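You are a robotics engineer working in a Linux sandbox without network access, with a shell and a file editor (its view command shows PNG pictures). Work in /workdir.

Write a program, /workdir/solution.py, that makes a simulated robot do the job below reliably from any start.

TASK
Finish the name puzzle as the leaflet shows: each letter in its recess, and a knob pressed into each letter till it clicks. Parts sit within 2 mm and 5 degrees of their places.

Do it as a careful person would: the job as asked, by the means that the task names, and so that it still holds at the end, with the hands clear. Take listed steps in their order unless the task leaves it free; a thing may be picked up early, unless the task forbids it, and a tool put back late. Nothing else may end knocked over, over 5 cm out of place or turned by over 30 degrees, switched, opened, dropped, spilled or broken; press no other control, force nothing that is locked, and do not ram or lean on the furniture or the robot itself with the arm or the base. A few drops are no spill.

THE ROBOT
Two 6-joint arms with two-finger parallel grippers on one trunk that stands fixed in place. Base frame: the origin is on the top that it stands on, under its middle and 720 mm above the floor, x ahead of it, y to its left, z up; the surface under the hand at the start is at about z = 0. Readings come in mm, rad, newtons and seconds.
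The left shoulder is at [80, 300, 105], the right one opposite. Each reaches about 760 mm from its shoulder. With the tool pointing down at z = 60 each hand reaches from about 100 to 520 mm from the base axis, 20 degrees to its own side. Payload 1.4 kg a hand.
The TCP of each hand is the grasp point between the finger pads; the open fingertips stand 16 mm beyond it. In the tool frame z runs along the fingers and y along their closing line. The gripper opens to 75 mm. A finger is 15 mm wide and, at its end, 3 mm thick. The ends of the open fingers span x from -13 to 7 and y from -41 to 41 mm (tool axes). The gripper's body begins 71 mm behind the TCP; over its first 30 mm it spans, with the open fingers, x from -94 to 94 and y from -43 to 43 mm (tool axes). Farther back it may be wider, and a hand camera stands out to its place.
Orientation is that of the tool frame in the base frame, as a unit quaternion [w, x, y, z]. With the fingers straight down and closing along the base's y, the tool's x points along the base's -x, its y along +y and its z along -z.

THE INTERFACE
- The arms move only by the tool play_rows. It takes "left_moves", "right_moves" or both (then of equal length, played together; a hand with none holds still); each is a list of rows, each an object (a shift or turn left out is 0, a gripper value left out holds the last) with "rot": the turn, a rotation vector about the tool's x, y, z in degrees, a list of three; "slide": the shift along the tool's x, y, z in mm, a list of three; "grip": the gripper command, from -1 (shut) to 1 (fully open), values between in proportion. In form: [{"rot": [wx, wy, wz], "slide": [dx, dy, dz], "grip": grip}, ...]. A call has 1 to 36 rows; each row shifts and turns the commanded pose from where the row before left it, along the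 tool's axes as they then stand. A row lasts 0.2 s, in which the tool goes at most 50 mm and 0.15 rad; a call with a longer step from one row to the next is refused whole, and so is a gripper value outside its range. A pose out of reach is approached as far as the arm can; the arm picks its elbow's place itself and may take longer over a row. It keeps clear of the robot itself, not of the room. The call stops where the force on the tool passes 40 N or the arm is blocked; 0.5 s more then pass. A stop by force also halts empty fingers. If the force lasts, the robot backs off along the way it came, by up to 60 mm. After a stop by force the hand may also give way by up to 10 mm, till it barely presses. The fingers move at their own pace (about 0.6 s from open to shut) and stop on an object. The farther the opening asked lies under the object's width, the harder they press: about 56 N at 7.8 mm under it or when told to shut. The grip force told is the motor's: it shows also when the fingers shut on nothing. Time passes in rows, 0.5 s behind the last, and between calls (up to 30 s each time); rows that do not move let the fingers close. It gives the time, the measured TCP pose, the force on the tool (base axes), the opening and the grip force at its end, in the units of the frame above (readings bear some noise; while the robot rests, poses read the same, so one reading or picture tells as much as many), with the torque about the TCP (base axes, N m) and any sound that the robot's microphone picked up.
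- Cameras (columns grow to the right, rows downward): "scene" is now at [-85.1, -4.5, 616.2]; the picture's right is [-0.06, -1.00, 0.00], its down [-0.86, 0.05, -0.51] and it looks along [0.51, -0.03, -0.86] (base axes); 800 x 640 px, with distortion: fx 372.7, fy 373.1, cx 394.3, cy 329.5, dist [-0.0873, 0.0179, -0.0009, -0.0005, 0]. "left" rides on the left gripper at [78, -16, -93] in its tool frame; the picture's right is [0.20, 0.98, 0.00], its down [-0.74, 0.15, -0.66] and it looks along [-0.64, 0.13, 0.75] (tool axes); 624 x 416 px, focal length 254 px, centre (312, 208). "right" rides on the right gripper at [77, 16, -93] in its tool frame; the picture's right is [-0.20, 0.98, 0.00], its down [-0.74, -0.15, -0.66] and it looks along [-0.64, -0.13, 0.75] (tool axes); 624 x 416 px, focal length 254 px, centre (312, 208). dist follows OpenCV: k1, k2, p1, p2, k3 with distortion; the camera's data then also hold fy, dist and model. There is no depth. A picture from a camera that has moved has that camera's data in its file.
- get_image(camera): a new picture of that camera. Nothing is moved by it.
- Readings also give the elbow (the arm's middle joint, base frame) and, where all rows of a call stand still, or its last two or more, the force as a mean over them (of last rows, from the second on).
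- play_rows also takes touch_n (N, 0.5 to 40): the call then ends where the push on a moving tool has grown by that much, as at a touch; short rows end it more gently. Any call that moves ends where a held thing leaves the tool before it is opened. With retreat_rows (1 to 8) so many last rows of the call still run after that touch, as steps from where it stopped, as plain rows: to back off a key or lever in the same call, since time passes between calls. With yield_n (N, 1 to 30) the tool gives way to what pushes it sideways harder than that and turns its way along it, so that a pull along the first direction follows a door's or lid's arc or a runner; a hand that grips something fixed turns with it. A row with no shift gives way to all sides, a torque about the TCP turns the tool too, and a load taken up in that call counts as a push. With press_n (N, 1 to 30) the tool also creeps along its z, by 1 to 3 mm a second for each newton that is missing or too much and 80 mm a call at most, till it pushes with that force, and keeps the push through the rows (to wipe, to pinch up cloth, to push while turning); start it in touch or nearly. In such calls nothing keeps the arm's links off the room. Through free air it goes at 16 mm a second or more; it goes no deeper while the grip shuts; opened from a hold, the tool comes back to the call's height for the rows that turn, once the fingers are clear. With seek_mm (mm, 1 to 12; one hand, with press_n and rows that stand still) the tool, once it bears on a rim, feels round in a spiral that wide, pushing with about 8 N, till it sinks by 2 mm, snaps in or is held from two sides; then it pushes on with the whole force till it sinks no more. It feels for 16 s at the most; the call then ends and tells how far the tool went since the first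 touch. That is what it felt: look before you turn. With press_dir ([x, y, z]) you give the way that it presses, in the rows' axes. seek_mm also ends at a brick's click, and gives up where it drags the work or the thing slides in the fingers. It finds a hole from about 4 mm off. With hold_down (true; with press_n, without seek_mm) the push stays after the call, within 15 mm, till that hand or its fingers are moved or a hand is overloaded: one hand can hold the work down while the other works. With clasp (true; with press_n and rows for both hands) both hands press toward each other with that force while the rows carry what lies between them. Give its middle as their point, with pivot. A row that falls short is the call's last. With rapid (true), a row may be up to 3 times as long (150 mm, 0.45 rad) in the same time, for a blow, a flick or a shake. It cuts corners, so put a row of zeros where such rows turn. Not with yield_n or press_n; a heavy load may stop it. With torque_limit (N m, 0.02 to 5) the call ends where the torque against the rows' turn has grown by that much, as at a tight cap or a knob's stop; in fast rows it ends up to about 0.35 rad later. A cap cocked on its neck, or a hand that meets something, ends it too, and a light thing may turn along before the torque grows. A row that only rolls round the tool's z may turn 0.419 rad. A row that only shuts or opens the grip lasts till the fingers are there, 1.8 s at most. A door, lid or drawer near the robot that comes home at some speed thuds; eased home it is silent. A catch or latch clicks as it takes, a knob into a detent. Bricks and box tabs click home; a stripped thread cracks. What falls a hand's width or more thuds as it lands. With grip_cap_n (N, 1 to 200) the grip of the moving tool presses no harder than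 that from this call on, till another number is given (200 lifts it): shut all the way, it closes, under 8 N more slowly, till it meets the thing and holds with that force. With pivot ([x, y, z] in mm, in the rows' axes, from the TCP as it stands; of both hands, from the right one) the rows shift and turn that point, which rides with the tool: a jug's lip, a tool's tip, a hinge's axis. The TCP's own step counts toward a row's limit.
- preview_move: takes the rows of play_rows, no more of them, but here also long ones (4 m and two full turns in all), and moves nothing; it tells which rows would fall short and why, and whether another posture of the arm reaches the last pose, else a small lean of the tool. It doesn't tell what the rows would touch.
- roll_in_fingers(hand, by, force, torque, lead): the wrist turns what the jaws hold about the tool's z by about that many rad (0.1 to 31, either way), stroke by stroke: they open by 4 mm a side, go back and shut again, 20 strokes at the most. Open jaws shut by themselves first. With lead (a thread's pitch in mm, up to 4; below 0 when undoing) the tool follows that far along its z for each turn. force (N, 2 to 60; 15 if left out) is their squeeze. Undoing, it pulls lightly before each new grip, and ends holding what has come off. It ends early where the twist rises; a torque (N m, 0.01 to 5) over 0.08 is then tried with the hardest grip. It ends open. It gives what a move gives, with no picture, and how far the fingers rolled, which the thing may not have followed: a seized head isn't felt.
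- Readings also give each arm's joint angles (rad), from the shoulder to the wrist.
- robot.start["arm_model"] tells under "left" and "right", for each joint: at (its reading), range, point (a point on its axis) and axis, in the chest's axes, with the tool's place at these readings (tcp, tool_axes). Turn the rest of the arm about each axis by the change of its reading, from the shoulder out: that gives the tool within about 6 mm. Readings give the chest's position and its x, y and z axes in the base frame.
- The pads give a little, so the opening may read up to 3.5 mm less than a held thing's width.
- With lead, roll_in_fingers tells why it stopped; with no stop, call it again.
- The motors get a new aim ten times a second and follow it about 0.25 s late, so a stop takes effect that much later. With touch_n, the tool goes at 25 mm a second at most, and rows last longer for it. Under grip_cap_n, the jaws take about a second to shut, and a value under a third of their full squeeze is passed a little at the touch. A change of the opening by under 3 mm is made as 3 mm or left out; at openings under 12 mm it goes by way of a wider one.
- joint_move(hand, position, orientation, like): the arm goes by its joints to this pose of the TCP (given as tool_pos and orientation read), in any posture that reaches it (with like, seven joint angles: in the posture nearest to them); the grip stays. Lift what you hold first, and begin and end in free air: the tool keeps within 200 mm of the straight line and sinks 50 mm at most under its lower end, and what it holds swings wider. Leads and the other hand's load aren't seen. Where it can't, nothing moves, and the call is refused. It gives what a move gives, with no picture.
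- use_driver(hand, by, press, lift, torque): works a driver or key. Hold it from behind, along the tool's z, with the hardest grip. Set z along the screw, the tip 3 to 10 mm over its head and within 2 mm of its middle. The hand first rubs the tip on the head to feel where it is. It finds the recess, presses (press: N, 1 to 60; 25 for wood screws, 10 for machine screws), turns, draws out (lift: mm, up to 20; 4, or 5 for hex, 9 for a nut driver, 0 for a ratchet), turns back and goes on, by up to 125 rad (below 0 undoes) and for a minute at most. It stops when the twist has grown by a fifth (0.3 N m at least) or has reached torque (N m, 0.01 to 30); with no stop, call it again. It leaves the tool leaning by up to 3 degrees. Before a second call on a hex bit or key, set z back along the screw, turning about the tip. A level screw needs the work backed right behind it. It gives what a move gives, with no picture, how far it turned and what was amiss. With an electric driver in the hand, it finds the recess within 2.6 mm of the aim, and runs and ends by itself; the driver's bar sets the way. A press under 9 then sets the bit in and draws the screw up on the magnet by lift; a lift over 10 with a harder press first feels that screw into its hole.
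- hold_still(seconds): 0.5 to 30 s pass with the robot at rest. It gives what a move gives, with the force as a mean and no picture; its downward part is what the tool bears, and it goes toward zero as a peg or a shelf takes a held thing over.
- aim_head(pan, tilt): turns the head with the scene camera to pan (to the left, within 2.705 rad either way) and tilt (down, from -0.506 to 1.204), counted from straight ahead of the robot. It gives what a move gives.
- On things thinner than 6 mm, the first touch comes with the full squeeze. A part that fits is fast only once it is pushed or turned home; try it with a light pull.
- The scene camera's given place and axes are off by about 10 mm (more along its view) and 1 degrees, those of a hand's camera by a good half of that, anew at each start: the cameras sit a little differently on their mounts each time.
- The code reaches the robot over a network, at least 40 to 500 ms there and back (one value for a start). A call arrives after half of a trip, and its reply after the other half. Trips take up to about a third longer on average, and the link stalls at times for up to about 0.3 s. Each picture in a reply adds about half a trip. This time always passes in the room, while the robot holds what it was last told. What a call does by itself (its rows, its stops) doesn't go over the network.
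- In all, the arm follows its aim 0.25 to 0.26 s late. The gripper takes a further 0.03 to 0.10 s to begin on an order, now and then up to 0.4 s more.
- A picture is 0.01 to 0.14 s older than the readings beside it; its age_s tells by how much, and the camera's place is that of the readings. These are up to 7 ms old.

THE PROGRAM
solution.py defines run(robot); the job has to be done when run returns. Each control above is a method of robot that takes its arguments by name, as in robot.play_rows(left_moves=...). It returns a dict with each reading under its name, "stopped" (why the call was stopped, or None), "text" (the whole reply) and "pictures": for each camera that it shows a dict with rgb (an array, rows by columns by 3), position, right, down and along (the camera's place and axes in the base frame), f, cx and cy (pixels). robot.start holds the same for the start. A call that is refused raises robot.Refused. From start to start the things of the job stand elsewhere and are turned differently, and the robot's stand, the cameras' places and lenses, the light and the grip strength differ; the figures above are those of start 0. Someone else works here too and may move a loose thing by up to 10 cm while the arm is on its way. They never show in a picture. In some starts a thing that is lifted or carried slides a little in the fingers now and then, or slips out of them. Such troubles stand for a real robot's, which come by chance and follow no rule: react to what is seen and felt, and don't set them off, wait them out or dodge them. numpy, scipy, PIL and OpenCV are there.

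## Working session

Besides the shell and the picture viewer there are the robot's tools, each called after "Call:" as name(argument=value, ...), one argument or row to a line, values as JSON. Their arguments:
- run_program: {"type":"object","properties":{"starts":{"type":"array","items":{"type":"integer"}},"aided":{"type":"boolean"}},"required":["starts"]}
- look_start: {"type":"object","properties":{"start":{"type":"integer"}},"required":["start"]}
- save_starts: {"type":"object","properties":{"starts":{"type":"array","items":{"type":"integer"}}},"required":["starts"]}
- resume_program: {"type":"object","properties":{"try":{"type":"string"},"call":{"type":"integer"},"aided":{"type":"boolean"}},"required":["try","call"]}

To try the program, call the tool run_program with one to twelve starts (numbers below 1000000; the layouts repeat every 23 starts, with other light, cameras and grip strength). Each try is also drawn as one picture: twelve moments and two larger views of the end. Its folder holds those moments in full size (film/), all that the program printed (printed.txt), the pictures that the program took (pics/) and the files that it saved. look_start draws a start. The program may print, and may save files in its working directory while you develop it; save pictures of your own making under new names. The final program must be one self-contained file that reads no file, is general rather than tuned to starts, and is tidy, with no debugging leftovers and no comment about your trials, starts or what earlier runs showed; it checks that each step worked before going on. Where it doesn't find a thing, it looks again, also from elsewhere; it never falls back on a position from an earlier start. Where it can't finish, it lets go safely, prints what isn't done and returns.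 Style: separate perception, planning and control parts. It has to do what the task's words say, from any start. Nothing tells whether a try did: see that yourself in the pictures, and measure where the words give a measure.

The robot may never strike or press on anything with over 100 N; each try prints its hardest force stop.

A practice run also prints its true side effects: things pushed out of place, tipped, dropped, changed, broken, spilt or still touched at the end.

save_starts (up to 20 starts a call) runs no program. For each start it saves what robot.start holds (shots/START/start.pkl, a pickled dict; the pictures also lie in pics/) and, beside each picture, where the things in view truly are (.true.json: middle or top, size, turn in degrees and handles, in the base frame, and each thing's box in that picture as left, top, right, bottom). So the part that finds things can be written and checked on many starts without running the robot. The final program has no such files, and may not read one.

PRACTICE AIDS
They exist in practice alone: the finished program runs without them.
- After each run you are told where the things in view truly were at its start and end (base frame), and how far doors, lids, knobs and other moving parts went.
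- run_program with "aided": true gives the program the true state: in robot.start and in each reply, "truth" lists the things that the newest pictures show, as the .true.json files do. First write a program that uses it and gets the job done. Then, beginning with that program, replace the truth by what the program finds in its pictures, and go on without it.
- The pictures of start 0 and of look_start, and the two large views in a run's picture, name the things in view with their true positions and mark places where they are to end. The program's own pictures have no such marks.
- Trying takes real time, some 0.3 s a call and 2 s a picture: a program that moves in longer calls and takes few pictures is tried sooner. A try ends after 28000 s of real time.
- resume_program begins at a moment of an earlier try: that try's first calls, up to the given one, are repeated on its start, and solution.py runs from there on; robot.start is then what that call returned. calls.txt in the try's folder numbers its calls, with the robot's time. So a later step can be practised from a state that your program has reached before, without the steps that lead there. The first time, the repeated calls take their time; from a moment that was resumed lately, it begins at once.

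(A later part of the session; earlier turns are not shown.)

```bash
cd /workdir && cat dev/src/50_planning.py dev/src/55_moves.py
```

```text
# ======================================================================================
# Planning: free room and paths
# ======================================================================================


RANDOM = np.random.default_rng(0)


class Obstacles:
    """Distances to the things on the table, which are kept as outlines with a height each."""
    CORNER = np.array([-120.0, -820.0])
    SHAPE = (1900, 660)

    def __init__(self, workplace, without=()):
        self.workplace = workplace
        layers = {}

        def add(outline, top):
            fill(layers.setdefault(top, np.ones(self.SHAPE, np.uint8)), outline - self.CORNER, 0)
        for outline in workplace.clutter:
            add(outline, 28.0)
            add(outline.mean(0) + 0.75 * (outline - outline.mean(0)), 75.0)
        for free, part in itertools.product(layers.values(), workplace.parts):  # cloth gives way where a part is to be taken
            fill(free, part.middle[:2] + 52 * circle(24) - self.CORNER)
        add(workplace.on_table(BASE_OUTLINE), BASE_TOP)
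        add(workplace.on_table(STOPS_OUTLINE), STOP_TOP)
        for stand in STAND_PLACES:
            add(workplace.on_table(stand + STAND_OUTLINE), STAND_TOP)
        for part in workplace.parts:
            for outline, _, top in [] if part in without else part.solids():
                add(outline, 3.0 * np.ceil(top / 3 - 0.2))
        add(48 * circle(24), 700.0)
        for hand in HANDS:
            add(arm_foot(hand)[:2] + 52 * circle(24), 160.0)
        self.layers = {top: cv2.distanceTransform(free, cv2.DIST_L2, 5) for top, free in layers.items()}

    def to_things(self, points):
        cells = np.clip(np.nan_to_num(points[..., :2] - self.CORNER + 0.5), 0, np.array(self.SHAPE[::-1]) - 1).astype(int)
        gaps = []
        for top, distances in self.layers.items():
            beside, above = distances[cells[..., 1], cells[..., 0]], points[..., 2] - top
            gaps.append(np.where(beside > 0, np.hypot(beside, np.maximum(above, 0)), above))
        return np.min(gaps, axis=0)

    def to_floor(self, points):
        return points[..., 2] - np.minimum(self.workplace.floor(points, 2.0), BOARD_TOP)

    def to_shelf(self, points):
        back, z = carry(invert(self.workplace.base), points)[..., 1] - SHELF_FRONT, points[..., 2]
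        level = np.maximum(np.maximum(SHELF_UNDERSIDE - z, z - SHELF_TOP), 0)
        leaflet = (z - SHELF_TOP) * np.sin(LEAFLET_LEAN) - back * np.cos(LEAFLET_LEAN)
        return np.minimum(np.hypot(np.maximum(-back, 0), level), np.where(z > SHELF_TOP, leaflet, np.inf))

    def room(self, poses, balls):
        """The least distance of balls that ride on poses to anything."""
        points = carry(poses, balls[:, :3])
        gaps = np.minimum(np.minimum(self.to_things(points), self.to_floor(points)), self.to_shelf(points))
        return (gaps - balls[:, 3]).min(axis=-1)

    def room_of_arm(self, chain, joints, opening):
        """The room of the arm and of the hand, without its fingertips."""
        _, fore, wrist, tool = chain.links(joints)
        hand_balls = np.vstack([body_balls(chain.hand), *finger_balls(opening).reshape(2, -1, 4)[:, -6:]])
        return np.min([self.room(tool, hand_balls), self.room(wrist, WRIST_BALLS), self.room(fore, FOREARM_BALLS[1:]),
                       chain.own_room(joints, opening)], axis=0)

    def room_of_all(self, chain, joints, opening, load=NO_LOAD):
        """The room of the arm, its fingers, and the balls that cover its load."""
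        balls = np.vstack([finger_balls(opening), load])
        return np.minimum(self.room_of_arm(chain, joints, opening), self.room(chain.tool(joints), balls))


def joint_line(start, end, step):
    count = max(1, int(np.ceil(np.abs(end - start).max() / step)))
    return np.linspace(start, end, count + 1)


def joint_distance(start, end):
    return length((end - start) * [1.0, 1.0, 1.0, 0.6, 0.6, 0.35])


def plan_path(start, goal, room, margin):
    """Joint waypoints from start to goal with a margin of room, less only near the ends; or None."""
    at_ends = room(np.array([start, goal]))

    def advance(a, b):
        """The free part of the line from a to b."""
        line = joint_line(a, b, 0.02)
        allowed = np.minimum(at_ends[0] + 40 * joint_distance(line, start), at_ends[1] + 40 * joint_distance(line, goal))
        blocked = room(line) < np.minimum(margin, allowed - 1.5)
        return line[:max(1, blocked.argmax() - 3)] if blocked.any() else line

    def is_free(a, b):
        return np.array_equal(advance(a, b)[-1], b)

    def grow(tree, target):
        """Add a branch toward a target to a tree, which is a list of paths from its root."""
        path = min(tree, key=lambda path: joint_distance(path[-1], target))
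        line = advance(path[-1], target)
        if len(line) > 1:
            tree.append(path + [line[-1]])
            return tree[-1]
        return None

    def shortened(path):
        for _ in range(60):
            if len(path) > 2:
                first, last = np.sort(RANDOM.choice(len(path) - 1, 2, replace=False))
                a, b = (path[k] + RANDOM.uniform() * (path[k + 1] - path[k]) for k in (first, last))
                for trial in ([], [a], [b], [a, b]):
                    trial = [path[first], *trial, path[last + 1]]
                    if len(trial) <= last - first + 2 and all(map(is_free, trial, trial[1:])):
                        path = path[:first] + trial + path[last + 2:]
                        break
        return path
    if is_free(start, goal):
        return [start, goal]
    trees = [[start]], [[goal]]
    for attempt in range(700):
        spread = RANDOM.uniform(0.05, 0.25 + attempt / 500) * np.array([0.6, 1, 1, 1, 0.7, 0.5])
        target = start + RANDOM.uniform(-0.1, 1.1) * (goal - start) + spread * RANDOM.normal(size=6)
        branch = grow(trees[attempt % 2], np.clip(target, JOINT_LOW + 0.08, JOINT_HIGH - 0.08))
        other = branch and grow(trees[1 - attempt % 2], branch[-1])
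        if other and np.array_equal(other[-1], branch[-1]):
            path = branch + other[-2::-1]
            return shortened(path[::-1] if attempt % 2 else path)
    return None


# ======================================================================================
# Planning: viewpoints
# ======================================================================================


def viewpoints(arm, aims, distances, obstacles, margin, count):
    """Joints and camera poses from which a hand's camera looks down at one of some points."""
    chain, mount = arm.chain, arm.camera_on_tool
    tools = (turn(Z, RANDOM.uniform(-np.pi, np.pi, count)) @ FINGERS_DOWN
             @ turn(Y, RANDOM.uniform(-20 * DEG, 35 * DEG, count)) @ turn(X, RANDOM.uniform(-25 * DEG, 25 * DEG, count)))
    cameras = tools @ mount
    sights = cameras[:, :3, :3] @ unit(np.array([0.0, -0.33, 1.0]))
    cameras[:, :3, 3] = aims[RANDOM.integers(len(aims), size=count)] - sights * RANDOM.uniform(*distances, (count, 1))
    joints = chain.joints_for(cameras @ invert(mount))
    keep = (joint_room(joints) > 0.1) & (sights[:, 2] < -0.6)
    joints, cameras = joints[keep], cameras[keep]
    keep = obstacles.room_of_all(chain, joints, FULL_OPENING) > margin
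    return joints[keep], cameras[keep]


def coverage(lens, cameras, points, farthest):
    """Which points each camera would see, from near enough and steeply enough."""
    local = carry(invert(cameras), points)
    steep = place(cameras)[:, 2:] - points[:, 2] > 0.6 * length(local)
    return lens.shows(lens.project(local), 25) & (length(local) < farthest) & steep


def calibration_views(arm, obstacles, count):
    """Joints from which a hand sees much of the base, in postures that differ widely."""
    marks = carry(obstacles.workplace.base, [(u, v, 0) for u in np.linspace(-150, 150, 16) for v in (-28, 28)])
    joints, cameras = viewpoints(arm, marks, (170, 330), obstacles, 32, 4000)
    seen = coverage(arm.lens, cameras, marks, 380).sum(1)
    joints, seen = joints[seen >= 0.7 * seen.max(initial=1)], seen[seen >= 0.7 * seen.max(initial=1)]
    if not len(joints):
        return []
    chosen = [joints[seen.argmax()]]
    while len(chosen) < count:
        chosen.append(joints[np.min([joint_distance(joints, other) for other in chosen], axis=0).argmax()])
    tour = [chosen.pop(0)]
    while chosen:
        tour.append(chosen.pop(int(joint_distance(np.array(chosen), tour[-1]).argmin())))
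    return tour


def close_view(arms, part, obstacles, used):
    """The first of some arms that can see a part from near by, and not from a place already used, with its joints; or None."""
    points = part.middle + 1.5 * (carry(part.pose, part.shell) - part.middle)
    for farthest, arm in itertools.product((220, 330), arms):
        joints, cameras = viewpoints(arm, part.middle[None], (140, farthest), obstacles, 16, 2500)
        keep = coverage(arm.lens, cameras, points, farthest + 70).all(axis=1)
        sights = place(cameras) - part.middle
        costs = length(sights) / 100 - 3 * unit(sights)[:, 2] + 0.5 * np.abs(joints[:, 5])
        costs += sum(3 * np.exp(-length(place(cameras) - eye) / 50) for eye in used)
        if keep.any():
            return arm, joints[keep][costs[keep].argmin()]
    return None


def side_view(arm, obstacles):
    """Joints from which a hand sees the table beside the board, from high over whatever may lie there."""
    cells = carry(obstacles.workplace.base, [(-SIDE[arm.hand] * u, v, -12) for u in range(440, 720, 30) for v in range(-260, 0, 30)])
    joints, cameras = viewpoints(arm, cells, (290, 420), obstacles, 30, 6000)
    return joints[(coverage(arm.lens, cameras, cells, 520).sum(1) * (place(cameras)[:, 2] > 270)).argmax()]


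def survey_cells(workplace, margin):
    """Points that cover the board, and the table within a margin of it."""
    (left, near), (right, far) = BOARD_OUTLINE[0] - margin, BOARD_OUTLINE[2] + [margin, 10]
    cells = carry(workplace.base, [(u, v, -6) for u in np.arange(left, right + 1, 20) for v in np.arange(far, near - 1, -20)])
    return cells[np.all([length(cells - arm_foot(hand)) > 85 for hand in HANDS], axis=0) & (length(cells) > 85)]


def survey_views(arms, cells, obstacles):
    """Few views that show all the cells: each is an arm, its joints, and the middle of the cells that it adds."""
    options, seen = [], []
    for arm in arms:
        joints, cameras = viewpoints(arm, cells, (170, 290), obstacles, 20, 6000)
        options += [(arm, posture) for posture in joints]
        seen.append(coverage(arm.lens, cameras, cells, 310))
    seen, chosen = np.vstack(seen), []
    while seen.sum(1).max(initial=0) > 1:
        best = seen.sum(1).argmax()
        chosen.append((*options[best], cells[seen[best]].mean(axis=0)))
        cells, seen = cells[~seen[best]], seen[:, ~seen[best]]
    return chosen


def parking_joints(hand):
    """A posture out of the way, with the hand high and turned off to its own side."""
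    return np.array([SIDE[hand] * 1.45, -0.25, 1.55, 1.2, 0.0, 0.0])


# ======================================================================================
# Planning: grasps, and moves from one place to another
# ======================================================================================

# Where a letter can be pinched: middle, direction of the closing line in degrees, width, and a cost.
PINCHES = {
    "H": [(0, 0, 0, 46, 0), (0, 16, 0, 46, 0.5), (0, -16, 0, 46, 0.5), (15.5, 0, 90, 56, 0.7), (-15.5, 0, 90, 56, 0.7)],
    "A": [(-2.2, -20.8, 16.9, 49.8, 0.6), (2.2, -20.8, -16.9, 49.8, 0.6), (9.8, 0, 90, 56, 0.6), (-9.8, 0, 90, 56, 0.6)],
    "Z": [(0, 0, 90, 56, 0), (12, 0, 90, 56, 0.5), (-12, 0, 90, 56, 0.5), (0, 21, 0, 44, 0.9), (0, -21, 0, 44, 0.9)],
    "E": [(-2, 0, 90, 56, 0), (11, 0, 90, 56, 0.6), (-13, 0, 90, 56, 0.5), (0, 21.4, 0, 42, 0.9), (0, -21.4, 0, 42, 0.9)],
    "L": [(-12, 0, 0, 16, 0.3), (-12, 16, 0, 16, 1.0), (-12, 0, 90, 56, 0.2), (0, -20.4, 0, 40, 0.6),
          (10, -20.4, 90, 15.2, 1.1)]}
PINCH_DEPTH = 7.5
HOVER = 30.0


@dataclass(eq=False)
class Grasp:
    """A tool pose in a part's frame; the fingers come and go with a gap on each side."""
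    tool: np.ndarray
    width: float
    gap: float
    cost: float
    exact: bool = True  # false where it will only do for laying the part down again


@dataclass
class Move:
    """One arm takes a part and brings it to its final place, or to one for a new grasp."""
    arm: object
    grasp: Grasp
    goal: np.ndarray  # a letter's pose at the end
    final: bool
    cost: float


def letter_grasps(name):
    grasps = []
    for (x, y, direction, width, cost), flip, skew, tilt in itertools.product(
            PINCHES[name], (0, 180), (0, -12, 12), np.arange(-48, 37, 6) * DEG):
        tips = shift([x, y, LETTER_THICKNESS - PINCH_DEPTH + 6 * abs(np.sin(tilt))])
        tool = tips @ turn(Z, (direction + flip + skew - 90) * DEG) @ FINGERS_DOWN @ turn(Y, tilt) @ shift([-1.2, 0, -FINGER_END])
        grasps += [Grasp(tool, width, gap + 2 * bool(skew), cost + 5 * (tilt - 0.2) ** 2 + 1.5 * bool(skew) + extra,
                         exact=not skew and tilt > -15 * DEG) for gap, extra in ((7.5, 0), (4.0, 0.6))]
    return grasps


def posture_costs(chain, tools, openings, obstacles, rise):
    """How awkward tool poses are, when they are reached from a height above; inf where impossible."""
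    joints = chain.joints_for(np.array([tools, raised(tools, rise / 2), raised(tools, rise)]))
    slack = joint_room(joints).min(axis=0)
    costs = np.full(len(tools), np.inf)
    for opening in np.unique(openings):
        chosen = (slack > 0.04) & (openings == opening)
        if chosen.any():
            arm_room = obstacles.room_of_arm(chain, joints[:, chosen], opening).min(axis=0)
            finger_room = obstacles.room(tools[chosen], finger_balls(opening))
            cost = np.exp(-slack[chosen] / 0.12) + 3 * np.exp(-arm_room / 8) + 2 * np.exp(-finger_room / 2)
            costs[chosen] = np.where((arm_room > 4) & (finger_room > 1), cost, np.inf)
    return costs


def strain(arm, point):
    """The cost of fine work far from an arm's foot, where the arm gives most."""
    return max(length((point - arm_foot(arm.hand))[:2]) - 380, 0) ** 2 / 50 ** 2


def grasp_costs(chain, grasps, pose, obstacles, gap=None, rise=HOVER):
    """The costs of holding a part at a pose with each of some grasps."""
    openings = np.array([grasp.width + 2 * (gap or grasp.gap) for grasp in grasps])
    return posture_costs(chain, pose @ np.array([grasp.tool for grasp in grasps]), openings, obstacles, rise)


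def free_spots(obstacles, radius):
    """Places on the board where a part can be laid down, those between the arms first."""
    grid = carry(obstacles.workplace.base, [(u, v, BOARD_TOP - BASE_TOP) for u in np.arange(-380, 381, 20)
                                            for v in np.arange(radius - 136, 30, 10)])
    spots = grid[obstacles.to_things(grid) > radius + 5]
    awkward = np.max([length(spots - arm_foot(hand)) for hand in HANDS], axis=0) - np.minimum(obstacles.to_things(spots), 70)
    chosen = []
    for spot in spots[np.argsort(awkward)]:
        if len(chosen) < 8 and all(length(spot - other) > 38 for other in chosen):
            chosen.append(spot)
    return chosen


def best_of(grasps, costs, count):
    order = [k for k in np.argsort(costs)[:count] if np.isfinite(costs[k])]
    return [grasps[k] for k in order], costs[order]


def letter_pick_cost(arm, letter, obstacles):
    grasps = letter_grasps(letter.name)
    return (grasp_costs(arm.chain, grasps, letter.pose, obstacles) + [grasp.cost for grasp in grasps]).min()


def plan_letter(letter, arms, obstacles):
    """The possible moves of a letter: into its recess, or to a spot from where that can be done."""
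    grasps = letter_grasps(letter.name)
    own = np.array([grasp.cost for grasp in grasps])
    inexact = np.array([0 if grasp.exact else np.inf for grasp in grasps])
    seats = [seat_pose(obstacles.workplace.base, letter.name) @ turn(Z, angle) for angle in (0, np.pi)[:1 + (letter.name in "HZ")]]
    picks = {arm: own + grasp_costs(arm.chain, grasps, letter.pose, obstacles) + strain(arm, letter.middle) / 2 for arm in arms}
    moves, endings = [], []
    for arm, seat in itertools.product(arms, seats):
        setting = own + inexact + grasp_costs(arm.chain, grasps, seat, obstacles, gap=3.0) + strain(arm, place(seat))
        moves += [Move(arm, grasp, seat, True, cost) for grasp, cost in zip(grasps, picks[arm] + setting)]
        endings.append((arm, *best_of(grasps, setting, 12)))
    if min(move.cost for move in moves) > 5:
        starts = [(arm, *best_of(grasps, picks[arm], 6)) for arm in arms]
        for spot, angle in itertools.product(free_spots(obstacles, 36), np.arange(0, 360, 45) * DEG):
            relay = shift(spot) @ turn(Z, angle)
            onward = min([(costs + grasp_costs(arm.chain, options, relay, obstacles)).min()
                          for arm, options, costs in endings if options], default=np.inf)
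            for arm, options, costs in starts:
                if options and np.isfinite(onward):
                    costs = costs + grasp_costs(arm.chain, options, relay, obstacles, gap=3.0) + onward + 3
                    moves += [Move(arm, grasp, relay, False, cost) for grasp, cost in zip(options, costs)]
    return [move for move in moves if np.isfinite(move.cost)]


# A knob is taken by its head.  If it was lying, it is then swung into line with the fingers:
# in a light grip, its tip is pushed against an upright face.
GOOD_SWING = 8 * DEG
SWING_SLACK = 10 * DEG
GOOD_HOLD = shift([0, 0, 11.5]) @ turn(Y, GOOD_SWING)
AT_FINGERTIPS = shift([1.2, 0, FINGER_END - KNOB_PROFILE[0, 0]])
LOW_HOVER = 20.0
WALL_PARITY = 0


def is_in_line(held):
    return abs(swing_of(held) - GOOD_SWING) < SWING_SLACK


def attitudes(yaws, tilts, leans):
    """Tool attitudes: fingers down, turned, tilted about their closing line and leant along it."""
    yaw, tilt, lean = np.reshape(np.meshgrid(yaws, tilts, leans), (3, -1))
    return turn(Z, yaw) @ FINGERS_DOWN @ turn(X, lean) @ turn(Y, tilt)


def fingertips(opening):
    """The corners of the fingers' ends, in the tool frame."""
    corners = np.array([(x, y, FINGER_END) for x in (-4.8, 7.2) for y in (0, 2.6)])
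    return np.vstack([finger_points(corners, side, opening) for side in (-1, 1)])


def knob_grasps(knob, workplace):
    """Ways to take a knob by its head, with the fingers as far down as the floor lets them."""
    head, axis = place(knob.pose), knob.pose[:3, 2]
    if axis[2] < -0.8:
        turns = attitudes(np.arange(0, 360, 15) * DEG, np.arange(-18, 1, 6) * DEG, np.array([0, -15, 15]) * DEG)
    else:
        yaws = np.arctan2(axis[1], axis[0]) + np.add.outer([0, 180], [0, -14, 14]).ravel() * DEG
        turns = attitudes(yaws, np.arange(-40, 25, 8) * DEG, np.array([0, -10, 10, -18, 18, -25, 25, -31, 31]) * DEG)
    tools = shift(head) @ turns @ shift(-np.outer(1.2 - 8 * turns[:, 2, 0], X) - FINGER_END * Z)

    def depths(opening):
        tips = carry(tools, fingertips(opening))
        return np.minimum((tips[..., 2] - workplace.floor(tips, 1.5)).min(axis=1) / -tools[:, 2, 2], HEAD_RADIUS)
    shut, grasps = depths(2 * HEAD_RADIUS), []
    pegs = np.swapaxes(turns[:, :3, :3], 1, 2) @ axis
    costs = (3 * (1 + turns[:, 2, 2]) + 5 * np.abs(pegs[:, 1]) + 0.25 * np.maximum(5.5 - shut, 0) ** 2
             + np.abs(np.arctan2(pegs[:, 0], pegs[:, 2]) - GOOD_SWING))
    for gap, extra in ((7.0, 0), (3.5, 0.8)):
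        depth = np.minimum(depths(2 * (HEAD_RADIUS + gap)), shut)
        for k in np.flatnonzero((depth > -0.2) & (shut > 2) & (np.abs(pegs[:, 1]) < 0.3)):
            tool = invert(knob.pose) @ tools[k] @ shift(depth[k] * Z)
            grasps.append(Grasp(tool, 2 * HEAD_RADIUS, gap, costs[k] + extra + 0.3 * (shut[k] - depth[k]), shut[k] > 2.8))
    return grasps


def knob_picks(arm, knob, obstacles, count):
    """An arm's best grasps of a knob, and their costs."""
    grasps = knob_grasps(knob, obstacles.workplace)
    if not grasps:
        return [], np.zeros(0)
    costs = grasp_costs(arm.chain, grasps, raised(knob.pose, 2.5), obstacles, rise=LOW_HOVER)
    return best_of(grasps, costs + [grasp.cost for grasp in grasps] + strain(arm, knob.middle) / 2, count)


def knob_pick_cost(arm, knob, obstacles):
    return knob_picks(arm, knob, obstacles, 1)[1].min(initial=np.inf)


def upright_faces(workplace):
    """Frames for a knob's tip on the faces that it can be swung against, with x into the face."""
    (end, side), height = STOPS_OUTLINE[2], BOARD_TOP + 1.0 - BASE_TOP
    faces = [(-end, v, 0) for v in (-22, 0, 22)] + [(u, -side, 90) for u in range(-140, 141, 20)]
    stops = [workplace.base @ turn(Z, half) @ shift([u, v, height]) @ turn(Z, angle * DEG) for u, v, angle in faces for half in (0, np.pi)]
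    sides = [letter.pose @ shift([*point, RECESS_DEPTH + 4.5]) @ turn(Z, np.arctan2(-normal[1], -normal[0]))
             for letter in workplace.letters.values() if letter.seated
             for point, _, normal in zip(*along_sides(OUTLINES[letter.name], 14, 7))]
    return np.array(sides if sum(letter.has_knob for letter in workplace.letters.values()) % 2 == WALL_PARITY else stops)


def pivot_path(face, held, lean, shares):
    """Tool poses that swing a held knob about its tip: first from a lean till it is upright, then the tool about its head."""
    excess = swing_of(held) - GOOD_SWING
    leans = np.sign(excess) * np.maximum(min(abs(excess), lean) - abs(excess) * shares, 0)
    tips = shift(np.outer(1.2 * np.abs(np.sin(leans)) - 2.7, X)) @ turn(Z, np.pi * (excess > 0)) @ FINGERS_DOWN
    return face @ (tips @ turn(Y, leans) @ shift(-KNOB_TIP * Z) @ turn(Y, excess * (shares - 1) - GOOD_SWING) @ shift(-place(held)))


def plan_pivot(arm, held, obstacles):
    """The best way to swing a held knob: its cost, the face, and the lean to begin with; a steep knob slips off least."""
    best, excess = (np.inf, None, None), abs(swing_of(held) - GOOD_SWING)
    faces = upright_faces(obstacles.workplace)
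    faces = faces[obstacles.to_things(carry(faces, [(-16, 0, 8), (-28, 0, 8)])).min(axis=1) > 11]
    strains = np.array([strain(arm, spot) / 2 for spot in place(faces)])
    leans = np.unique(np.clip(np.arange(22, 65, 7) * DEG, excess - 45 * DEG, excess))
    for lean, skew in itertools.product(leans, np.array([0, -25, 25]) * DEG):
        tools = pivot_path((faces @ turn(Z, skew) @ shift(2 * X))[:, None], held, lean, np.array([0, lean / excess, 1])).reshape(-1, 4, 4)
        costs = posture_costs(arm.chain, tools, np.full(len(tools), 16.0), obstacles, 14).reshape(-1, 3).mean(axis=1)
        costs += strains + abs(skew) + (lean / (42 * DEG)) ** 3
        if costs.min(initial=np.inf) < best[0]:
            best = (costs.min(), faces[costs.argmin()] @ turn(Z, skew), lean)
    return best


def plan_insertion(arm, held, mouth, obstacles):
    """The cost of the best tool pose that has a held knob pressed into a hole, and that pose."""
    tools = standing_knob(mouth @ turn(Z, np.arange(0, 360, 10) * DEG)) @ invert(held)
    costs = posture_costs(arm.chain, tools, np.full(len(tools), 26.0), obstacles, HOVER) + strain(arm, place(mouth))
    return costs.min(), tools[costs.argmin()]


def plan_knob(knob, mouth, arms, obstacles, count):
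    """The best few moves of a knob for each arm: on to a hole, or to a spot for a better grasp."""
    endings = {arm: plan_insertion(arm, GOOD_HOLD, mouth, obstacles)[0] for arm in arms}
    relay, moves = 6 + min(endings.values()), []
    for arm in arms:
        for grasp, cost in zip(*knob_picks(arm, knob, obstacles, count)):
            held = invert(grasp.tool)
            onward = endings[arm] if grasp.exact and swing_of(held) > -15 * DEG else np.inf  # else the head hides the peg
            if onward < relay and not is_in_line(held):
                onward += plan_pivot(arm, held, obstacles)[0]
            moves.append(Move(arm, grasp, None, onward < relay, cost + min(onward, relay)))
    return moves


def plan_laying(arm, obstacles):
    """The tool pose at which a held part lies on the board at a free spot; or None."""
    if isinstance(arm.part, Knob):
        tilt = np.copysign(np.pi / 2 - KNOB_DROOP, swing_of(arm.held)) - swing_of(arm.held)
    else:
        tilt = -swing_of(arm.held @ FINGERS_DOWN)
    turns = attitudes(np.arange(0, 360, 30) * DEG, [tilt, np.clip(tilt, -25 * DEG, 20 * DEG)], [0])
    shell = carry(arm.held, arm.part.shell)
    lowest = carry(turns, np.vstack([shell, fingertips(arm.opening)]))[..., 2].min(axis=1)
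    turns = shift(-at_height(carry(turns, shell.mean(axis=0)), lowest)) @ turns
    askew = np.abs(np.arcsin(turns[:, 2, 0]) + tilt)
    best = (np.inf, None)
    for rank, spot in enumerate(free_spots(obstacles, 34)):
        tools = shift(spot) @ turns
        costs = posture_costs(arm.chain, raised(tools, 3), np.full(len(tools), arm.opening + 10), obstacles, HOVER)
        costs += 8 * askew + 0.3 * rank + RANDOM.uniform(0, 0.5)
        best = min(best, (costs.min(), tools[costs.argmin()]), key=lambda option: option[0])
    return best[1]


def plan_push(part, arms, obstacles, pick_cost):
    """For a part that can't be taken as it lies: an arm, and where its shut fingers begin and end a push; or None."""
    floor = obstacles.workplace.floor
    balls, radii = carry(part.pose, part.balls[:, :3]), part.balls[:, 3]
    centre = np.average(balls, axis=0, weights=radii ** 3)
    turns = attitudes(np.arange(0, 360, 15) * DEG, np.array([0, -15, -30]) * DEG, np.array([0, -20, 20, -32, 32, -42, 42]) * DEG)
    best = (np.inf, None)
    for way in at_height(circle(12), 0):
        in_lane = np.abs((balls - centre) @ np.cross(Z, way)) < radii + 6
        touch = centre - way * (3 + ((centre - balls) @ way + radii)[in_lane].max())
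        for distance in (14, 28, 50):
            passing = at_height(balls, part.middle[2]) + np.multiply.outer(np.linspace(0.4, 1, 4) * distance, way)[:, None]
            if (obstacles.to_things(passing) < radii - 2).any() or floor(passing).max() > floor(balls).max():
                break
            pushed = replace(part, pose=shift(distance * way + (floor(centre + distance * way) - floor(centre)) * Z) @ part.pose)
            onward = min(pick_cost(arm, pushed, obstacles) for arm in arms) + distance / 25 + RANDOM.uniform(0, 0.5)
            if onward >= best[0]:
                continue
            stroke = touch + np.outer([-7, distance / 2, distance], way)
            tools = shift(stroke[:, None]) @ turns @ shift([-1.2, 0, -FINGER_END])
            tips = carry(tools, fingertips(0))
            tools = shift(np.outer((floor(tips, 1.5) - tips[..., 2]).max(axis=(0, 2)) + 2, Z)) @ tools
            for arm in arms:
                costs = posture_costs(arm.chain, tools.reshape(-1, 4, 4), np.zeros(3 * len(turns)), obstacles, LOW_HOVER)
                costs = costs.reshape(3, -1).mean(axis=0) + 3 * (1 + turns[:, 2, 2]) + 2 * np.abs(turns[:, :3, 0] @ way) + onward
                if costs.min() < best[0]:
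                    best = (costs.min(), (arm, *tools[[0, 2], costs.argmin()]))
    return best[1]
```

```bash
cd /workdir && cat dev/src/70_control.py
```

```text
# ======================================================================================
# Control
# ======================================================================================

FIRM_GRIP, LIGHT_GRIP = 50.0, 4.0
HARDEST_PUSH = 34.0


class Setback(Exception):
    """A step did not go as planned; what is known has to be checked before another try."""


TROUBLES = (Setback, ValueError, cv2.error)  # a fit or a plan may also break down on a poor view


def require(condition, trouble):
    if not condition:
        raise Setback(trouble)


class Arm:
    """One arm with its hand camera.  Its poses are the true ones, by the calibration."""
    # How far each joint comes to rest behind its command, and its stiffness in N mm per rad.
    FRICTION_LAG = np.array([4.0, 11.0, 10.0, 9.0, 8.0, 7.0]) * 1e-3
    STIFFNESS = np.array([80.0, 80.0, 80.0, 15.0, 12.0, 12.0]) * 1e3

    def __init__(self, robot, hand):
        self.robot, self.hand, self.chain = robot, hand, Chain(hand)
        self.snaps = 0
        self.note(robot.start)
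        self.direction = np.zeros(6)
        self.lose_command()
        picture = robot.start["pictures"][hand]
        self.stated_mount = invert(tool_pose(hand, self.readings)) @ stated_pose(picture)
        self.camera_on_tool = self.stated_mount
        self.lens = Lens(picture)
        self.lens.hide_hand(self.stated_mount, FULL_OPENING, 20)
        self.part = self.held = None  # what the fingers hold, and its pose in the tool's frame

    # ---- state

    def note(self, reply):
        angles, side = reply[self.hand + "_joint angles"], SIDE[self.hand]
        self.readings = np.array([-side * angles[0], angles[1], angles[3], angles[4], side * (angles[5] - np.pi / 2), side * angles[6]])
        pose = tool_pose(self.hand, self.readings)
        pose[:3, 3] = reply[self.hand + "_tool_pos"]
        self.refine_readings(pose)
        self.opening = reply[self.hand + "_gripper_width"]
        self.force = np.linalg.norm(reply[self.hand + "_contact_force"])
        self.snaps += any(sound in str(reply.get("heard")) for sound in ("snap", "click"))
        self.reply = reply  #DEV
        if reply.get("heard"): trace("HEARD", reply["heard"])  #DEV

    def refine_readings(self, pose):
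        """Poses are read more finely than joint angles."""
        joints = solve_joints(self.hand, pose)
        if np.all(np.abs(joints - self.readings) < 0.1):
            self.readings = joints

    @property
    def trend(self):
        return np.tanh((self.command - self.readings) / 0.004)

    @property
    def joints(self):
        return self.readings + self.chain.error(self.readings, self.trend)

    @property
    def tool(self):
        return self.chain.tool(self.joints)

    @property
    def load(self):
        """Balls that cover what the fingers hold, in the tool's frame."""
        return NO_LOAD if self.part is None else np.c_[carry(self.held, self.part.balls[:, :3]), self.part.balls[:, 3]]

    def picture(self):
        picture = self.robot.get_image(camera=self.hand)["pictures"][self.hand]
        self.refine_readings(stated_pose(picture) @ invert(self.stated_mount))
        return picture

    def look(self, margin=3):
        """A new view, in which the hand is marked as hidden with a margin in pixels."""
        picture = self.picture()
        view = View(picture, self.tool @ self.camera_on_tool)
        view.hide_hand(self.camera_on_tool, self.opening, margin)
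        trace_view(self, picture, view)  #DEV
        return view

    # ---- commands

    def play(self, rows, **options):
        """Play rows, all of which have to come through."""
        try:
            reply = self.robot.play_rows(**{self.hand + "_moves": rows}, **options)
        except self.robot.Refused as refusal:
            raise Setback(f"a move was refused: {refusal}") from None
        self.note(reply)
        fell_short = any("out of reach" in key for key in reply)
        if reply["stopped"] or fell_short:
            self.chain.berth = (self.chain.berth + 6 * fell_short) % 24
            trace("STOPPED", reply["text"][:900])  #DEV
            self.lose_command()
            raise Setback(f"the {self.hand} arm was stopped: {reply['stopped'] or 'out of reach'}")

    def send(self, commands):
        """Give the joints commands, one a row."""
        poses = tool_pose(self.hand, np.vstack([self.command, commands]))
        rows = [{"slide": step[:3].tolist(), "rot": (step[3:] / DEG).tolist()} for step in untwist(invert(poses[:-1]) @ poses[1:])]
        for first in range(0, len(rows), 36):
            self.play(rows[first:first + 36])
            self.command = commands[min(first + 36, len(rows)) - 1]
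        trace_play(self, len(rows))  #DEV

    def lose_command(self):
        self.command, self.command_known = self.readings, False
        self.droop = np.zeros(6)

    def regain_command(self):
        """After a stop the commanded pose is only roughly known; set it anew where the hand is."""
        if not self.command_known:
            pose = tool_pose(self.hand, self.readings)
            x, y, z, w = Rotation.from_matrix(pose[:3, :3]).as_quat().tolist()
            self.command = self.readings
            try:
                self.note(self.robot.joint_move(hand=self.hand, position=place(pose).tolist(), orientation=[w, x, y, z]))
                self.command_known = True
            except self.robot.Refused:  # the rough command has to do till the hand is in free air
                trace("REFUSED joint_move")  #DEV
                pass

    def grip(self, opening, force=200.0):
        """Open to a width, or shut with a force."""
        if opening < 1 or abs(opening - self.opening) > 1.5:
            self.play([{"grip": float(np.clip(2 * opening / FULL_OPENING - 1, -1, 1))}, {}, {}], grip_cap_n=force)

    def let_go(self, gap):
        """Open the fingers by a gap on each side."""
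        self.part = self.held = None
        self.grip(self.opening + 2 + 2 * gap)

    # ---- quick moves, good to some mm

    def move(self, path):
        """Take the true joints along a path, one posture a row.

        The commands lead each joint by its friction and by the droop that the last move showed.
        """
        self.regain_command()
        commands, reached = [], self.joints
        for joints in path:
            moving = np.abs(joints - reached) > 0.0005
            self.direction = np.where(moving, np.sign(joints - reached), self.direction)
            reached = np.where(moving, joints, reached)
            lead = self.droop + self.FRICTION_LAG * self.direction
            commands.append(reached - self.chain.error(reached - self.chain.offset, np.tanh(lead / 0.004)) + lead)
        self.send(commands + commands[-1:])
        self.droop = np.clip(self.command - self.readings - self.FRICTION_LAG * self.direction, -0.03, 0.03)

    def travel(self, waypoints):
        """Go through true joint angles, easing into and out of each."""
        path = []
        for start, end in zip(waypoints, waypoints[1:]):
            poses = tool_pose(self.hand, np.linspace(start, end, 21))
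            steps = untwist(invert(poses[:-1]) @ poses[1:])
            count = int(20 * max(length(steps[:, :3]).max() / 26, length(steps[:, 3:]).max() / 0.085)) + 2
            shares = np.linspace(0, 1, count + 1)[1:]
            path += [start + (end - start) * (share - 0.4 * np.sin(2 * np.pi * share) / (2 * np.pi)) for share in shares]
        self.droop = np.zeros(6)
        self.move(path)

    def slide(self, goal, step=10.0):
        """Take the tool straight to a pose, so many mm a row."""
        way = untwist(invert(self.tool) @ goal)
        count = int(max(length(way[:3]) / step, length(way[3:]) / 0.06)) + 1
        path = self.chain.joints_for(between(self.tool, goal, np.linspace(0, 1, count + 1)[1:]))
        require(joint_room(path).min() > -0.06, f"a pose is beyond the {self.hand} arm's reach")
        self.move(np.clip(path, JOINT_LOW + 0.01, JOINT_HIGH - 0.01))

    def rise(self, height):
        self.slide(raised(self.tool, height))

    # ---- fine moves, led by the readings

    def miss(self, goal, point):
        """How far a point of the tool is from where a goal pose has it, in the base's axes."""
        return carry(goal, point) - carry(self.tool, point)

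    def steer(self, aim, point, onward):
        """One step of a slow loop that draws the tool to an aim, and moves it on to the next one."""
        frame = shift(point)
        miss = untwist(invert(self.tool @ frame) @ aim @ frame)
        step = frame @ twist(np.r_[np.clip(0.7 * miss[:3], -2.5, 2.5), np.clip(0.5 * miss[3:], -0.01, 0.01)]) @ invert(frame)
        command = solve_joints(self.hand, tool_pose(self.hand, self.command) @ step @ invert(aim) @ onward)
        require(joint_room(command) > -0.02, f"a pose is beyond the {self.hand} arm's reach")
        self.send(joint_line(self.command, command, 0.05)[1:])

    def guide(self, path, point):
        """Take the tool closely along a path of poses."""
        for aim, onward in zip(path, path[1:]):
            self.steer(aim, point, onward)
            trace("      guide", self.miss(onward, point), D(invert(self.tool) @ onward)[3:])  #DEV

    def lower(self, goal, point, tolerance, step, clear=0.0):
        """Come down on a pose till something is in the way, and tell the height that is left.

        Near the height at which the way is no longer clear, the tool goes slowly, and only while in line.
        The push that tells of a touch is taken off again.
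        """
        lead, unloaded = -5.0, self.command  # at first the joints may have to turn back through their friction
        for _ in range(int(-self.miss(goal, point)[2] / step) + 26):
            miss = self.miss(goal, point)
            height, off = -miss[2], length(miss[:2]) / (tolerance + max(-miss[2] - clear - 4, 0) / 5)
            trace("      lower", lead, miss, untwist(invert(self.tool) @ goal)[3:] / DEG)  #DEV
            if height < 0.8 and (off < 1 or clear > 0):
                break
            if lead > 9:
                self.send(joint_line(self.command, unloaded, 0.02)[1:])
                break
            drop = np.clip(max(abs(height - clear), lead) / 2, 0.8, step) * np.clip(2 - off, 0, 1) * (height > 0.8)
            self.steer(raised(goal, height), point, raised(goal, height - drop))
            sunk = height + self.miss(goal, point)[2]
            lead, unloaded = (0.0, self.command) if sunk > max(0.6 * drop, 0.5) else (lead + drop - sunk, unloaded)
        return -self.miss(goal, point)[2]

    def press(self, point, travel):
        """Press down at a point of the tool ever harder, till a snap is heard or the point has gone some way.

        Each joint is led by what its share of the force bends it.  The force is taken off again.
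        """
        command, start, snaps = self.command, self.tool, self.snaps
        for _ in range(20):
            gone = length(self.miss(start, point))
            if self.snaps > snaps or gone > travel or self.force > HARDEST_PUSH:
                break
            force = np.clip((HARDEST_PUSH - self.force) / 4, 1.5, 4.0)
            lead = -force * self.chain.jacobian(self.joints, point)[:, 2] / self.STIFFNESS
            self.send(joint_line(self.command, self.command + lead, 0.01)[1:])
            trace("      press", self.miss(start, point), self.force)  #DEV
        self.send(joint_line(self.command, command, 0.02)[1:])
        return gone


class Body:
    """Both arms and the head, moving about a work place."""

    def __init__(self, robot):
        self.robot = robot
        self.arms = [Arm(robot, hand) for hand in HANDS]
        self.workplace = None

    def obstacles(self, *without):
        """All that is on the table, but for some parts and what the hands hold."""
        return Obstacles(self.workplace, [*without, *(arm.part for arm in self.arms)])

    def nearest_arms(self, point):
        """The arms, the one that works best at a point first."""
        return sorted(self.arms, key=lambda arm: abs(length(arm_foot(arm.hand) - point) - 260))

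    def travel(self, arm, joints, margin):
        require(joint_room(joints) > 0, f"a pose is beyond the {arm.hand} arm's reach")
        obstacles = self.obstacles()
        waypoints = plan_path(arm.joints, joints, lambda path: obstacles.room_of_all(arm.chain, path, arm.opening, arm.load), margin)
        require(waypoints, f"the {arm.hand} arm has no free path")
        arm.travel(waypoints)

    def park(self, arm):
        if joint_distance(arm.joints, parking_joints(arm.hand)) > 0.15:
            self.travel(arm, parking_joints(arm.hand), 20)

    def go(self, arm, joints, margin=14.0):
        """Take an arm somewhere, with the other one out of its way."""
        for other in self.arms:
            if other is not arm:
                self.park(other)
        self.travel(arm, joints, margin)

    def hover(self, arm, tool, height):
        self.go(arm, arm.chain.joints_for(raised(tool, height)))

    def overview(self, pan):
        """The scene camera's view of the table in a direction."""
        self.robot.aim_head(pan=float(pan), tilt=1.02)
        picture = self.robot.get_image(camera="scene")["pictures"]["scene"]
        view = View(picture, stated_pose(picture))
        trace_view(None, picture, view)  #DEV
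        return view
```

```bash
cd /workdir && sed -n 1,300p dev/src/80_job.py
```

```text
# ======================================================================================
# The job: looking about
# ======================================================================================


class Scout:
    """Moves the cameras about, and keeps what is known of the work place up to date."""

    def __init__(self, body):
        self.body = body
        self.knobs_on_base = False  # whether a knob may have come to lie on the base
        self.eyes = []  # where the cameras have looked from

    @property
    def workplace(self):
        return self.body.workplace

    def get_bearings(self):
        """Find the base, calibrate both arms on it, and look for the parts."""
        for arm in self.body.arms:
            arm.travel([arm.joints, parking_joints(arm.hand)])
        overview, rough = self.find_base()
        self.body.workplace = Workplace(rough)
        calibration = Calibration([arm.chain for arm in self.body.arms], rough)
        for arm in self.body.nearest_arms(place(rough)):
            self.calibrate(arm, calibration)
        overview.move_to(scene_correction(overview, self.workplace.base, rough) @ overview.pose)
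        self.note_letters(overview, place(rough), 540)
        for arm in self.body.arms:
            view = self.try_look(arm, side_view(arm, self.body.obstacles()))
            self.workplace.clutter += find_clutter(view, self.workplace) if view else []
        trace("clutter", [(outline.min(0), outline.max(0)) for outline in self.workplace.clutter])  #DEV
        self.search(place(self.body.arms[-1].tool), 60)

    def find_base(self):
        """A wide view with the base near its middle, and the base's rough pose."""
        aims = [0.1, -0.3, 0.5, 0.3, -0.1]
        for _ in range(len(aims)):
            pan = aims.pop(0)
            overview = self.body.overview(pan)
            base = find_base_roughly(overview)
            if base is not None:
                aims.insert(0, np.arctan2(base[1, 3], base[0, 3] + 100))
                if abs(aims[0] - pan) < 0.2:
                    return overview, base
        raise Setback("the puzzle's base is not to be seen")

    def calibrate(self, arm, calibration):
        """Look at the base from several postures, to learn the camera's mount and the joints' errors."""
        shots, sightings = [], []
        for _ in range(3):
            for joints in calibration_views(arm, self.body.obstacles(), 7):
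                try:
                    self.body.go(arm, joints, margin=28)
                    shots.append((arm.picture(), arm.readings, arm.trend, arm.tool))
                except Setback as setback:
                    print(f"A view is left out: {setback}.")
            mount = find_mount([shot[0] for shot in shots], arm.stated_mount, arm.opening) if shots else None
            sightings = [] if mount is None else [self.sight_base(arm, mount, *shot) for shot in shots]
            sightings = [sighting for sighting in sightings if sighting]
            if len(sightings) >= 5:
                break
        require(len(sightings) >= 2, f"the {arm.hand} arm could not be calibrated")
        arm.camera_on_tool = mount
        arm.lens.hide_hand(mount, FULL_OPENING, 6)
        for sighting in sightings:
            calibration.add(arm.chain, *sighting)
        calibration.solve()
        self.workplace.base = calibration.base
        trace("calibrated", arm.hand, len(sightings), place(self.workplace.base), heading(self.workplace.base) / DEG, np.std(calibration.residuals(calibration.scaled)[75:]))  #DEV

    def sight_base(self, arm, mount, picture, readings, trend, tool):
        """What a picture of the base tells the calibration; or None."""
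        view = View(picture, tool @ mount)
        view.hide_hand(mount, arm.opening)
        fit = find_base(view, self.workplace.base)
        trace("   base", fit.support, fit.count, D(invert(self.workplace.base) @ fit.pose))  #DEV
        if fit.support < 0.7 or fit.count < 50:
            return None
        tool_on_base = invert(fit.pose) @ tool
        return readings, trend, tool_on_base, trust_moved(fit.information, tool_on_base)

    def note_letters(self, view, near, radius):
        for letter in self.workplace.letters.values():
            fit = None if letter.seated else find_letter(view, letter.name, self.workplace, near, radius)
            if fit and (fit.support * fit.count > letter.clarity or fit.support > 0.8 and length(place(fit.pose) - letter.middle) > 25):
                letter.pose, letter.clarity = fit.pose, fit.support * fit.count
                trace("   letter", letter.name, place(fit.pose), heading(fit.pose) / DEG, fit.pose[2, :2] / DEG, fit.support, fit.count)  #DEV

    def note_knobs(self, view, near, radius):
        for knob in find_knobs(view, self.workplace, near, radius, self.knobs_on_base):
            known = [other for other in self.workplace.knobs if length(other.middle - knob.middle) < 18]
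            if all(knob.clarity > other.clarity for other in known):
                self.workplace.knobs = [other for other in self.workplace.knobs if other not in known] + [knob]
            trace("   knob", knob.clarity, knob.middle, knob.pose[:3, 2], len(known)); LOG[-1].setdefault("knobs", []).append(knob.pose)  #DEV

    def look(self, arm):
        view = arm.look()
        view.hide_knobs(self.workplace)
        self.eyes.append(view.eye)
        return view

    def look_from(self, arm, joints):
        arm.grip(FULL_OPENING)
        self.body.go(arm, joints, margin=20)
        return self.look(arm)

    def try_look(self, arm, joints):
        try:
            return self.look_from(arm, joints)
        except Setback as setback:
            print(f"A view is left out: {setback}.")
            return None

    def search(self, near, margin):
        """Look over the board and a margin round it, from a place on, till all the parts are known."""
        if self.workplace.is_all_known():
            return
        views = survey_views(self.body.arms, survey_cells(self.workplace, margin), self.body.obstacles())
        arm = None
        while views and not self.workplace.is_all_known():
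            nearest = np.argmin([length(middle - near) + 250 * (other is not arm) for other, _, middle in views])
            arm, joints, near = views.pop(nearest)
            if view := self.try_look(arm, joints):
                self.note_letters(view, at_height(view.eye, 0), 270)
                self.note_knobs(view, at_height(view.eye, 0), 270)
        trace("searched", len(views), [letter.name for letter in self.workplace.letters.values() if letter.pose is not None], [(round(float(k.clarity), 2), k.middle.round()) for k in self.workplace.knobs])  #DEV

    def look_at(self, part):
        viewpoint = close_view(self.body.nearest_arms(part.middle), part, self.body.obstacles(), self.eyes[-2:])
        if viewpoint is None:
            self.workplace.forget(part)
            raise Setback(f"no camera gets near the {part.name}")
        return self.look_from(*viewpoint)

    def inspect_letter(self, letter):
        """Find out from near by where a letter is now, and whether that is its recess."""
        if letter.pose is None:
            self.search(place(self.workplace.base), 140)
            require(letter.pose is not None, f"the {letter.name} is not to be found")
        before = replace(letter)
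        at_recess = length(before.middle - place(seat_pose(self.workplace.base, letter.name))) < 15
        for attempt in range(2):
            view = self.look_at(before if letter.pose is None else letter)
            if at_recess and self.confirm_seat(view, letter):
                return
            self.workplace.forget(letter)
            self.note_letters(view, before.middle, 150)
            self.note_knobs(view, before.middle, 90)
            if letter.pose is not None and (attempt or not at_recess and length(letter.middle - before.middle) < 40):
                return
        self.search(before.middle, 60)
        raise Setback(f"the {letter.name} is no longer where it was")

    def confirm_seat(self, view, letter):
        letter.seated = seat_misfit(view, letter.name, self.workplace) < 3.0
        if letter.seated:
            letter.pose = seat_pose(self.workplace.base, letter.name)
        return letter.seated

    def inspect_knob(self, knob):
        """The knob as it is now seen from near by."""
        for _ in range(2):
            view = self.look_at(knob)
            self.workplace.forget(knob)
            self.note_knobs(view, knob.middle, 150)
            found = [other for other in self.workplace.knobs if length(other.middle - knob.middle) < 30]
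            if found:
                return min(found, key=lambda other: length(other.middle - knob.middle))
            if self.workplace.is_all_known():
                break
        self.search(knob.middle, 60)
        raise Setback("a knob is no longer where it was")

    def review(self):
        """Look over the seated letters once more; those that aren't seen in place count as loose again."""
        doubtful = [letter for letter in self.workplace.letters.values() if letter.seated]
        while doubtful:
            view = self.look_at(doubtful[0])
            self.confirm_seat(view, doubtful[0])
            doubtful = [letter for letter in doubtful[1:] if seat_misfit(view, letter.name, self.workplace) > 2]


# ======================================================================================
# The job: handling the parts
# ======================================================================================


class Job:
    """Works through the leaflet's steps; each is checked, and begun anew after a setback."""
    TRIES = 10
    AIMS = ((0, 0), (0, 0), (0, 0), (1.3, 0), (-1.3, 0), (0, 1.1), (0, -1.1), (2.5, 0), (-2.5, 0))  # along and across the line of sight

    def __init__(self, robot):
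        self.body = Body(robot)
        self.scout = Scout(self.body)
        self.tries = Counter()
        self.setbacks = 0

    @property
    def workplace(self):
        return self.body.workplace

    def run(self):
        try:
            self.scout.get_bearings()
            checkpoint(self)  #DEV
            self.work()
            self.scout.review()
            self.work()
        except TROUBLES as trouble:
            print(f"The work can't go on: {trouble}.")
            trace("TROUBLE", traceback.format_exc())  #DEV
        finally:
            self.stand_back()

    def work(self):
        while steps := self.open_steps():
            self.try_step(*steps[0])
            checkpoint(self)  #DEV

    def open_steps(self):
        """The steps that can still be tried, in the leaflet's order."""
        letters = self.workplace.letters.values()
        steps = [(self.do_letter, letter) for letter in letters if not letter.seated]
        steps += [(self.press_knob if letter.has_knob else self.do_knob, letter)
                  for letter in letters if letter.seated and not letter.clicked]
        return [step for step in steps if self.tries[step[0].__name__, step[1].name] < self.TRIES]

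    def try_step(self, step, letter):
        self.tries[step.__name__, letter.name] += 1
        trace("=====", step.__name__, letter.name, max(arm.reply["time_s"] for arm in self.body.arms))  #DEV
        try:
            step(letter)
            self.setbacks = 0
            for arm in self.body.arms:
                arm.chain.berth = 0.0
        except TROUBLES as trouble:
            print(f"Setback at the {letter.name}: {trouble}.")
            trace("SETBACK", trouble if isinstance(trouble, Setback) else traceback.format_exc())  #DEV
            self.setbacks += 1
            self.free_hands()

    def free_hands(self):
        """After a setback: lay down what a hand still holds, and get the fingers clear."""
        for arm in self.body.arms:
            try:
                if arm.part is not None:
                    arm.grip(0, FIRM_GRIP)
                if arm.part is not None and arm.opening > 6:
                    arm.rise(np.clip(75 - arm.tool[2, 3], 0, LOW_HOVER))
                    self.lay_down(arm, plan_laying(arm, self.body.obstacles()))
            except Setback as setback:
                print(f"Setback while laying a part down: {setback}.")
            try:
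                if arm.part is not None:
                    self.note_fall(arm)
                    arm.let_go(5)
                if arm.tool[2, 3] < 65:
                    arm.rise(LOW_HOVER)
            except Setback as setback:
                print(f"Setback while freeing the {arm.hand} hand: {setback}.")

    def note_fall(self, arm):
        """A part that has left the fingers is taken to lie under them, till it is seen again."""
        part = arm.part
        part.pose, part.clarity = arm.tool @ arm.held, min(part.clarity, 0.6)
        part.pose = raised(part.pose, self.workplace.floor(part.middle) + HEAD_RADIUS - part.middle[2])
        self.scout.knobs_on_base |= part.name == "knob" and self.workplace.floor(part.middle, 25) > BOARD_TOP

    def stand_back(self):
        """Take the hands clear, and tell what is not done."""
        if self.workplace is None:
            print("Not done: the whole puzzle.")
            return
        self.free_hands()
        for arm in self.body.arms:
            try:
                self.body.park(arm)
            except Setback as setback:
                print(f"The {arm.hand} arm stays where it is: {setback}.")
        letters = self.workplace.letters.values()
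        undone = [f"the {letter.name} is not in its recess" for letter in letters if not letter.seated]
        undone += [f"no knob has clicked into the {letter.name}" for letter in letters if not letter.clicked]
        print(f"Not done: {'; '.join(undone)}." if undone else "The puzzle is finished.")

    # ---- what is done with letters and knobs alike

    def choose(self, moves):
        """The best move; after setbacks, chance has a say, so that other ways get tried."""
        return min(moves, key=lambda move: move.cost + RANDOM.uniform(0, 1.5 * self.setbacks))

    def shut_on(self, arm, part, width):
        """Shut the fingers on a part that lies between them."""
        arm.grip(0, FIRM_GRIP)
        trace("   grip", arm.opening, width)  #DEV
        if not -5 < arm.opening - width < 4:
            arm.let_go(6)
            raise Setback(f"the fingers did not get hold of the {part.name}")
        arm.part, arm.held = part, invert(arm.tool) @ part.pose
```

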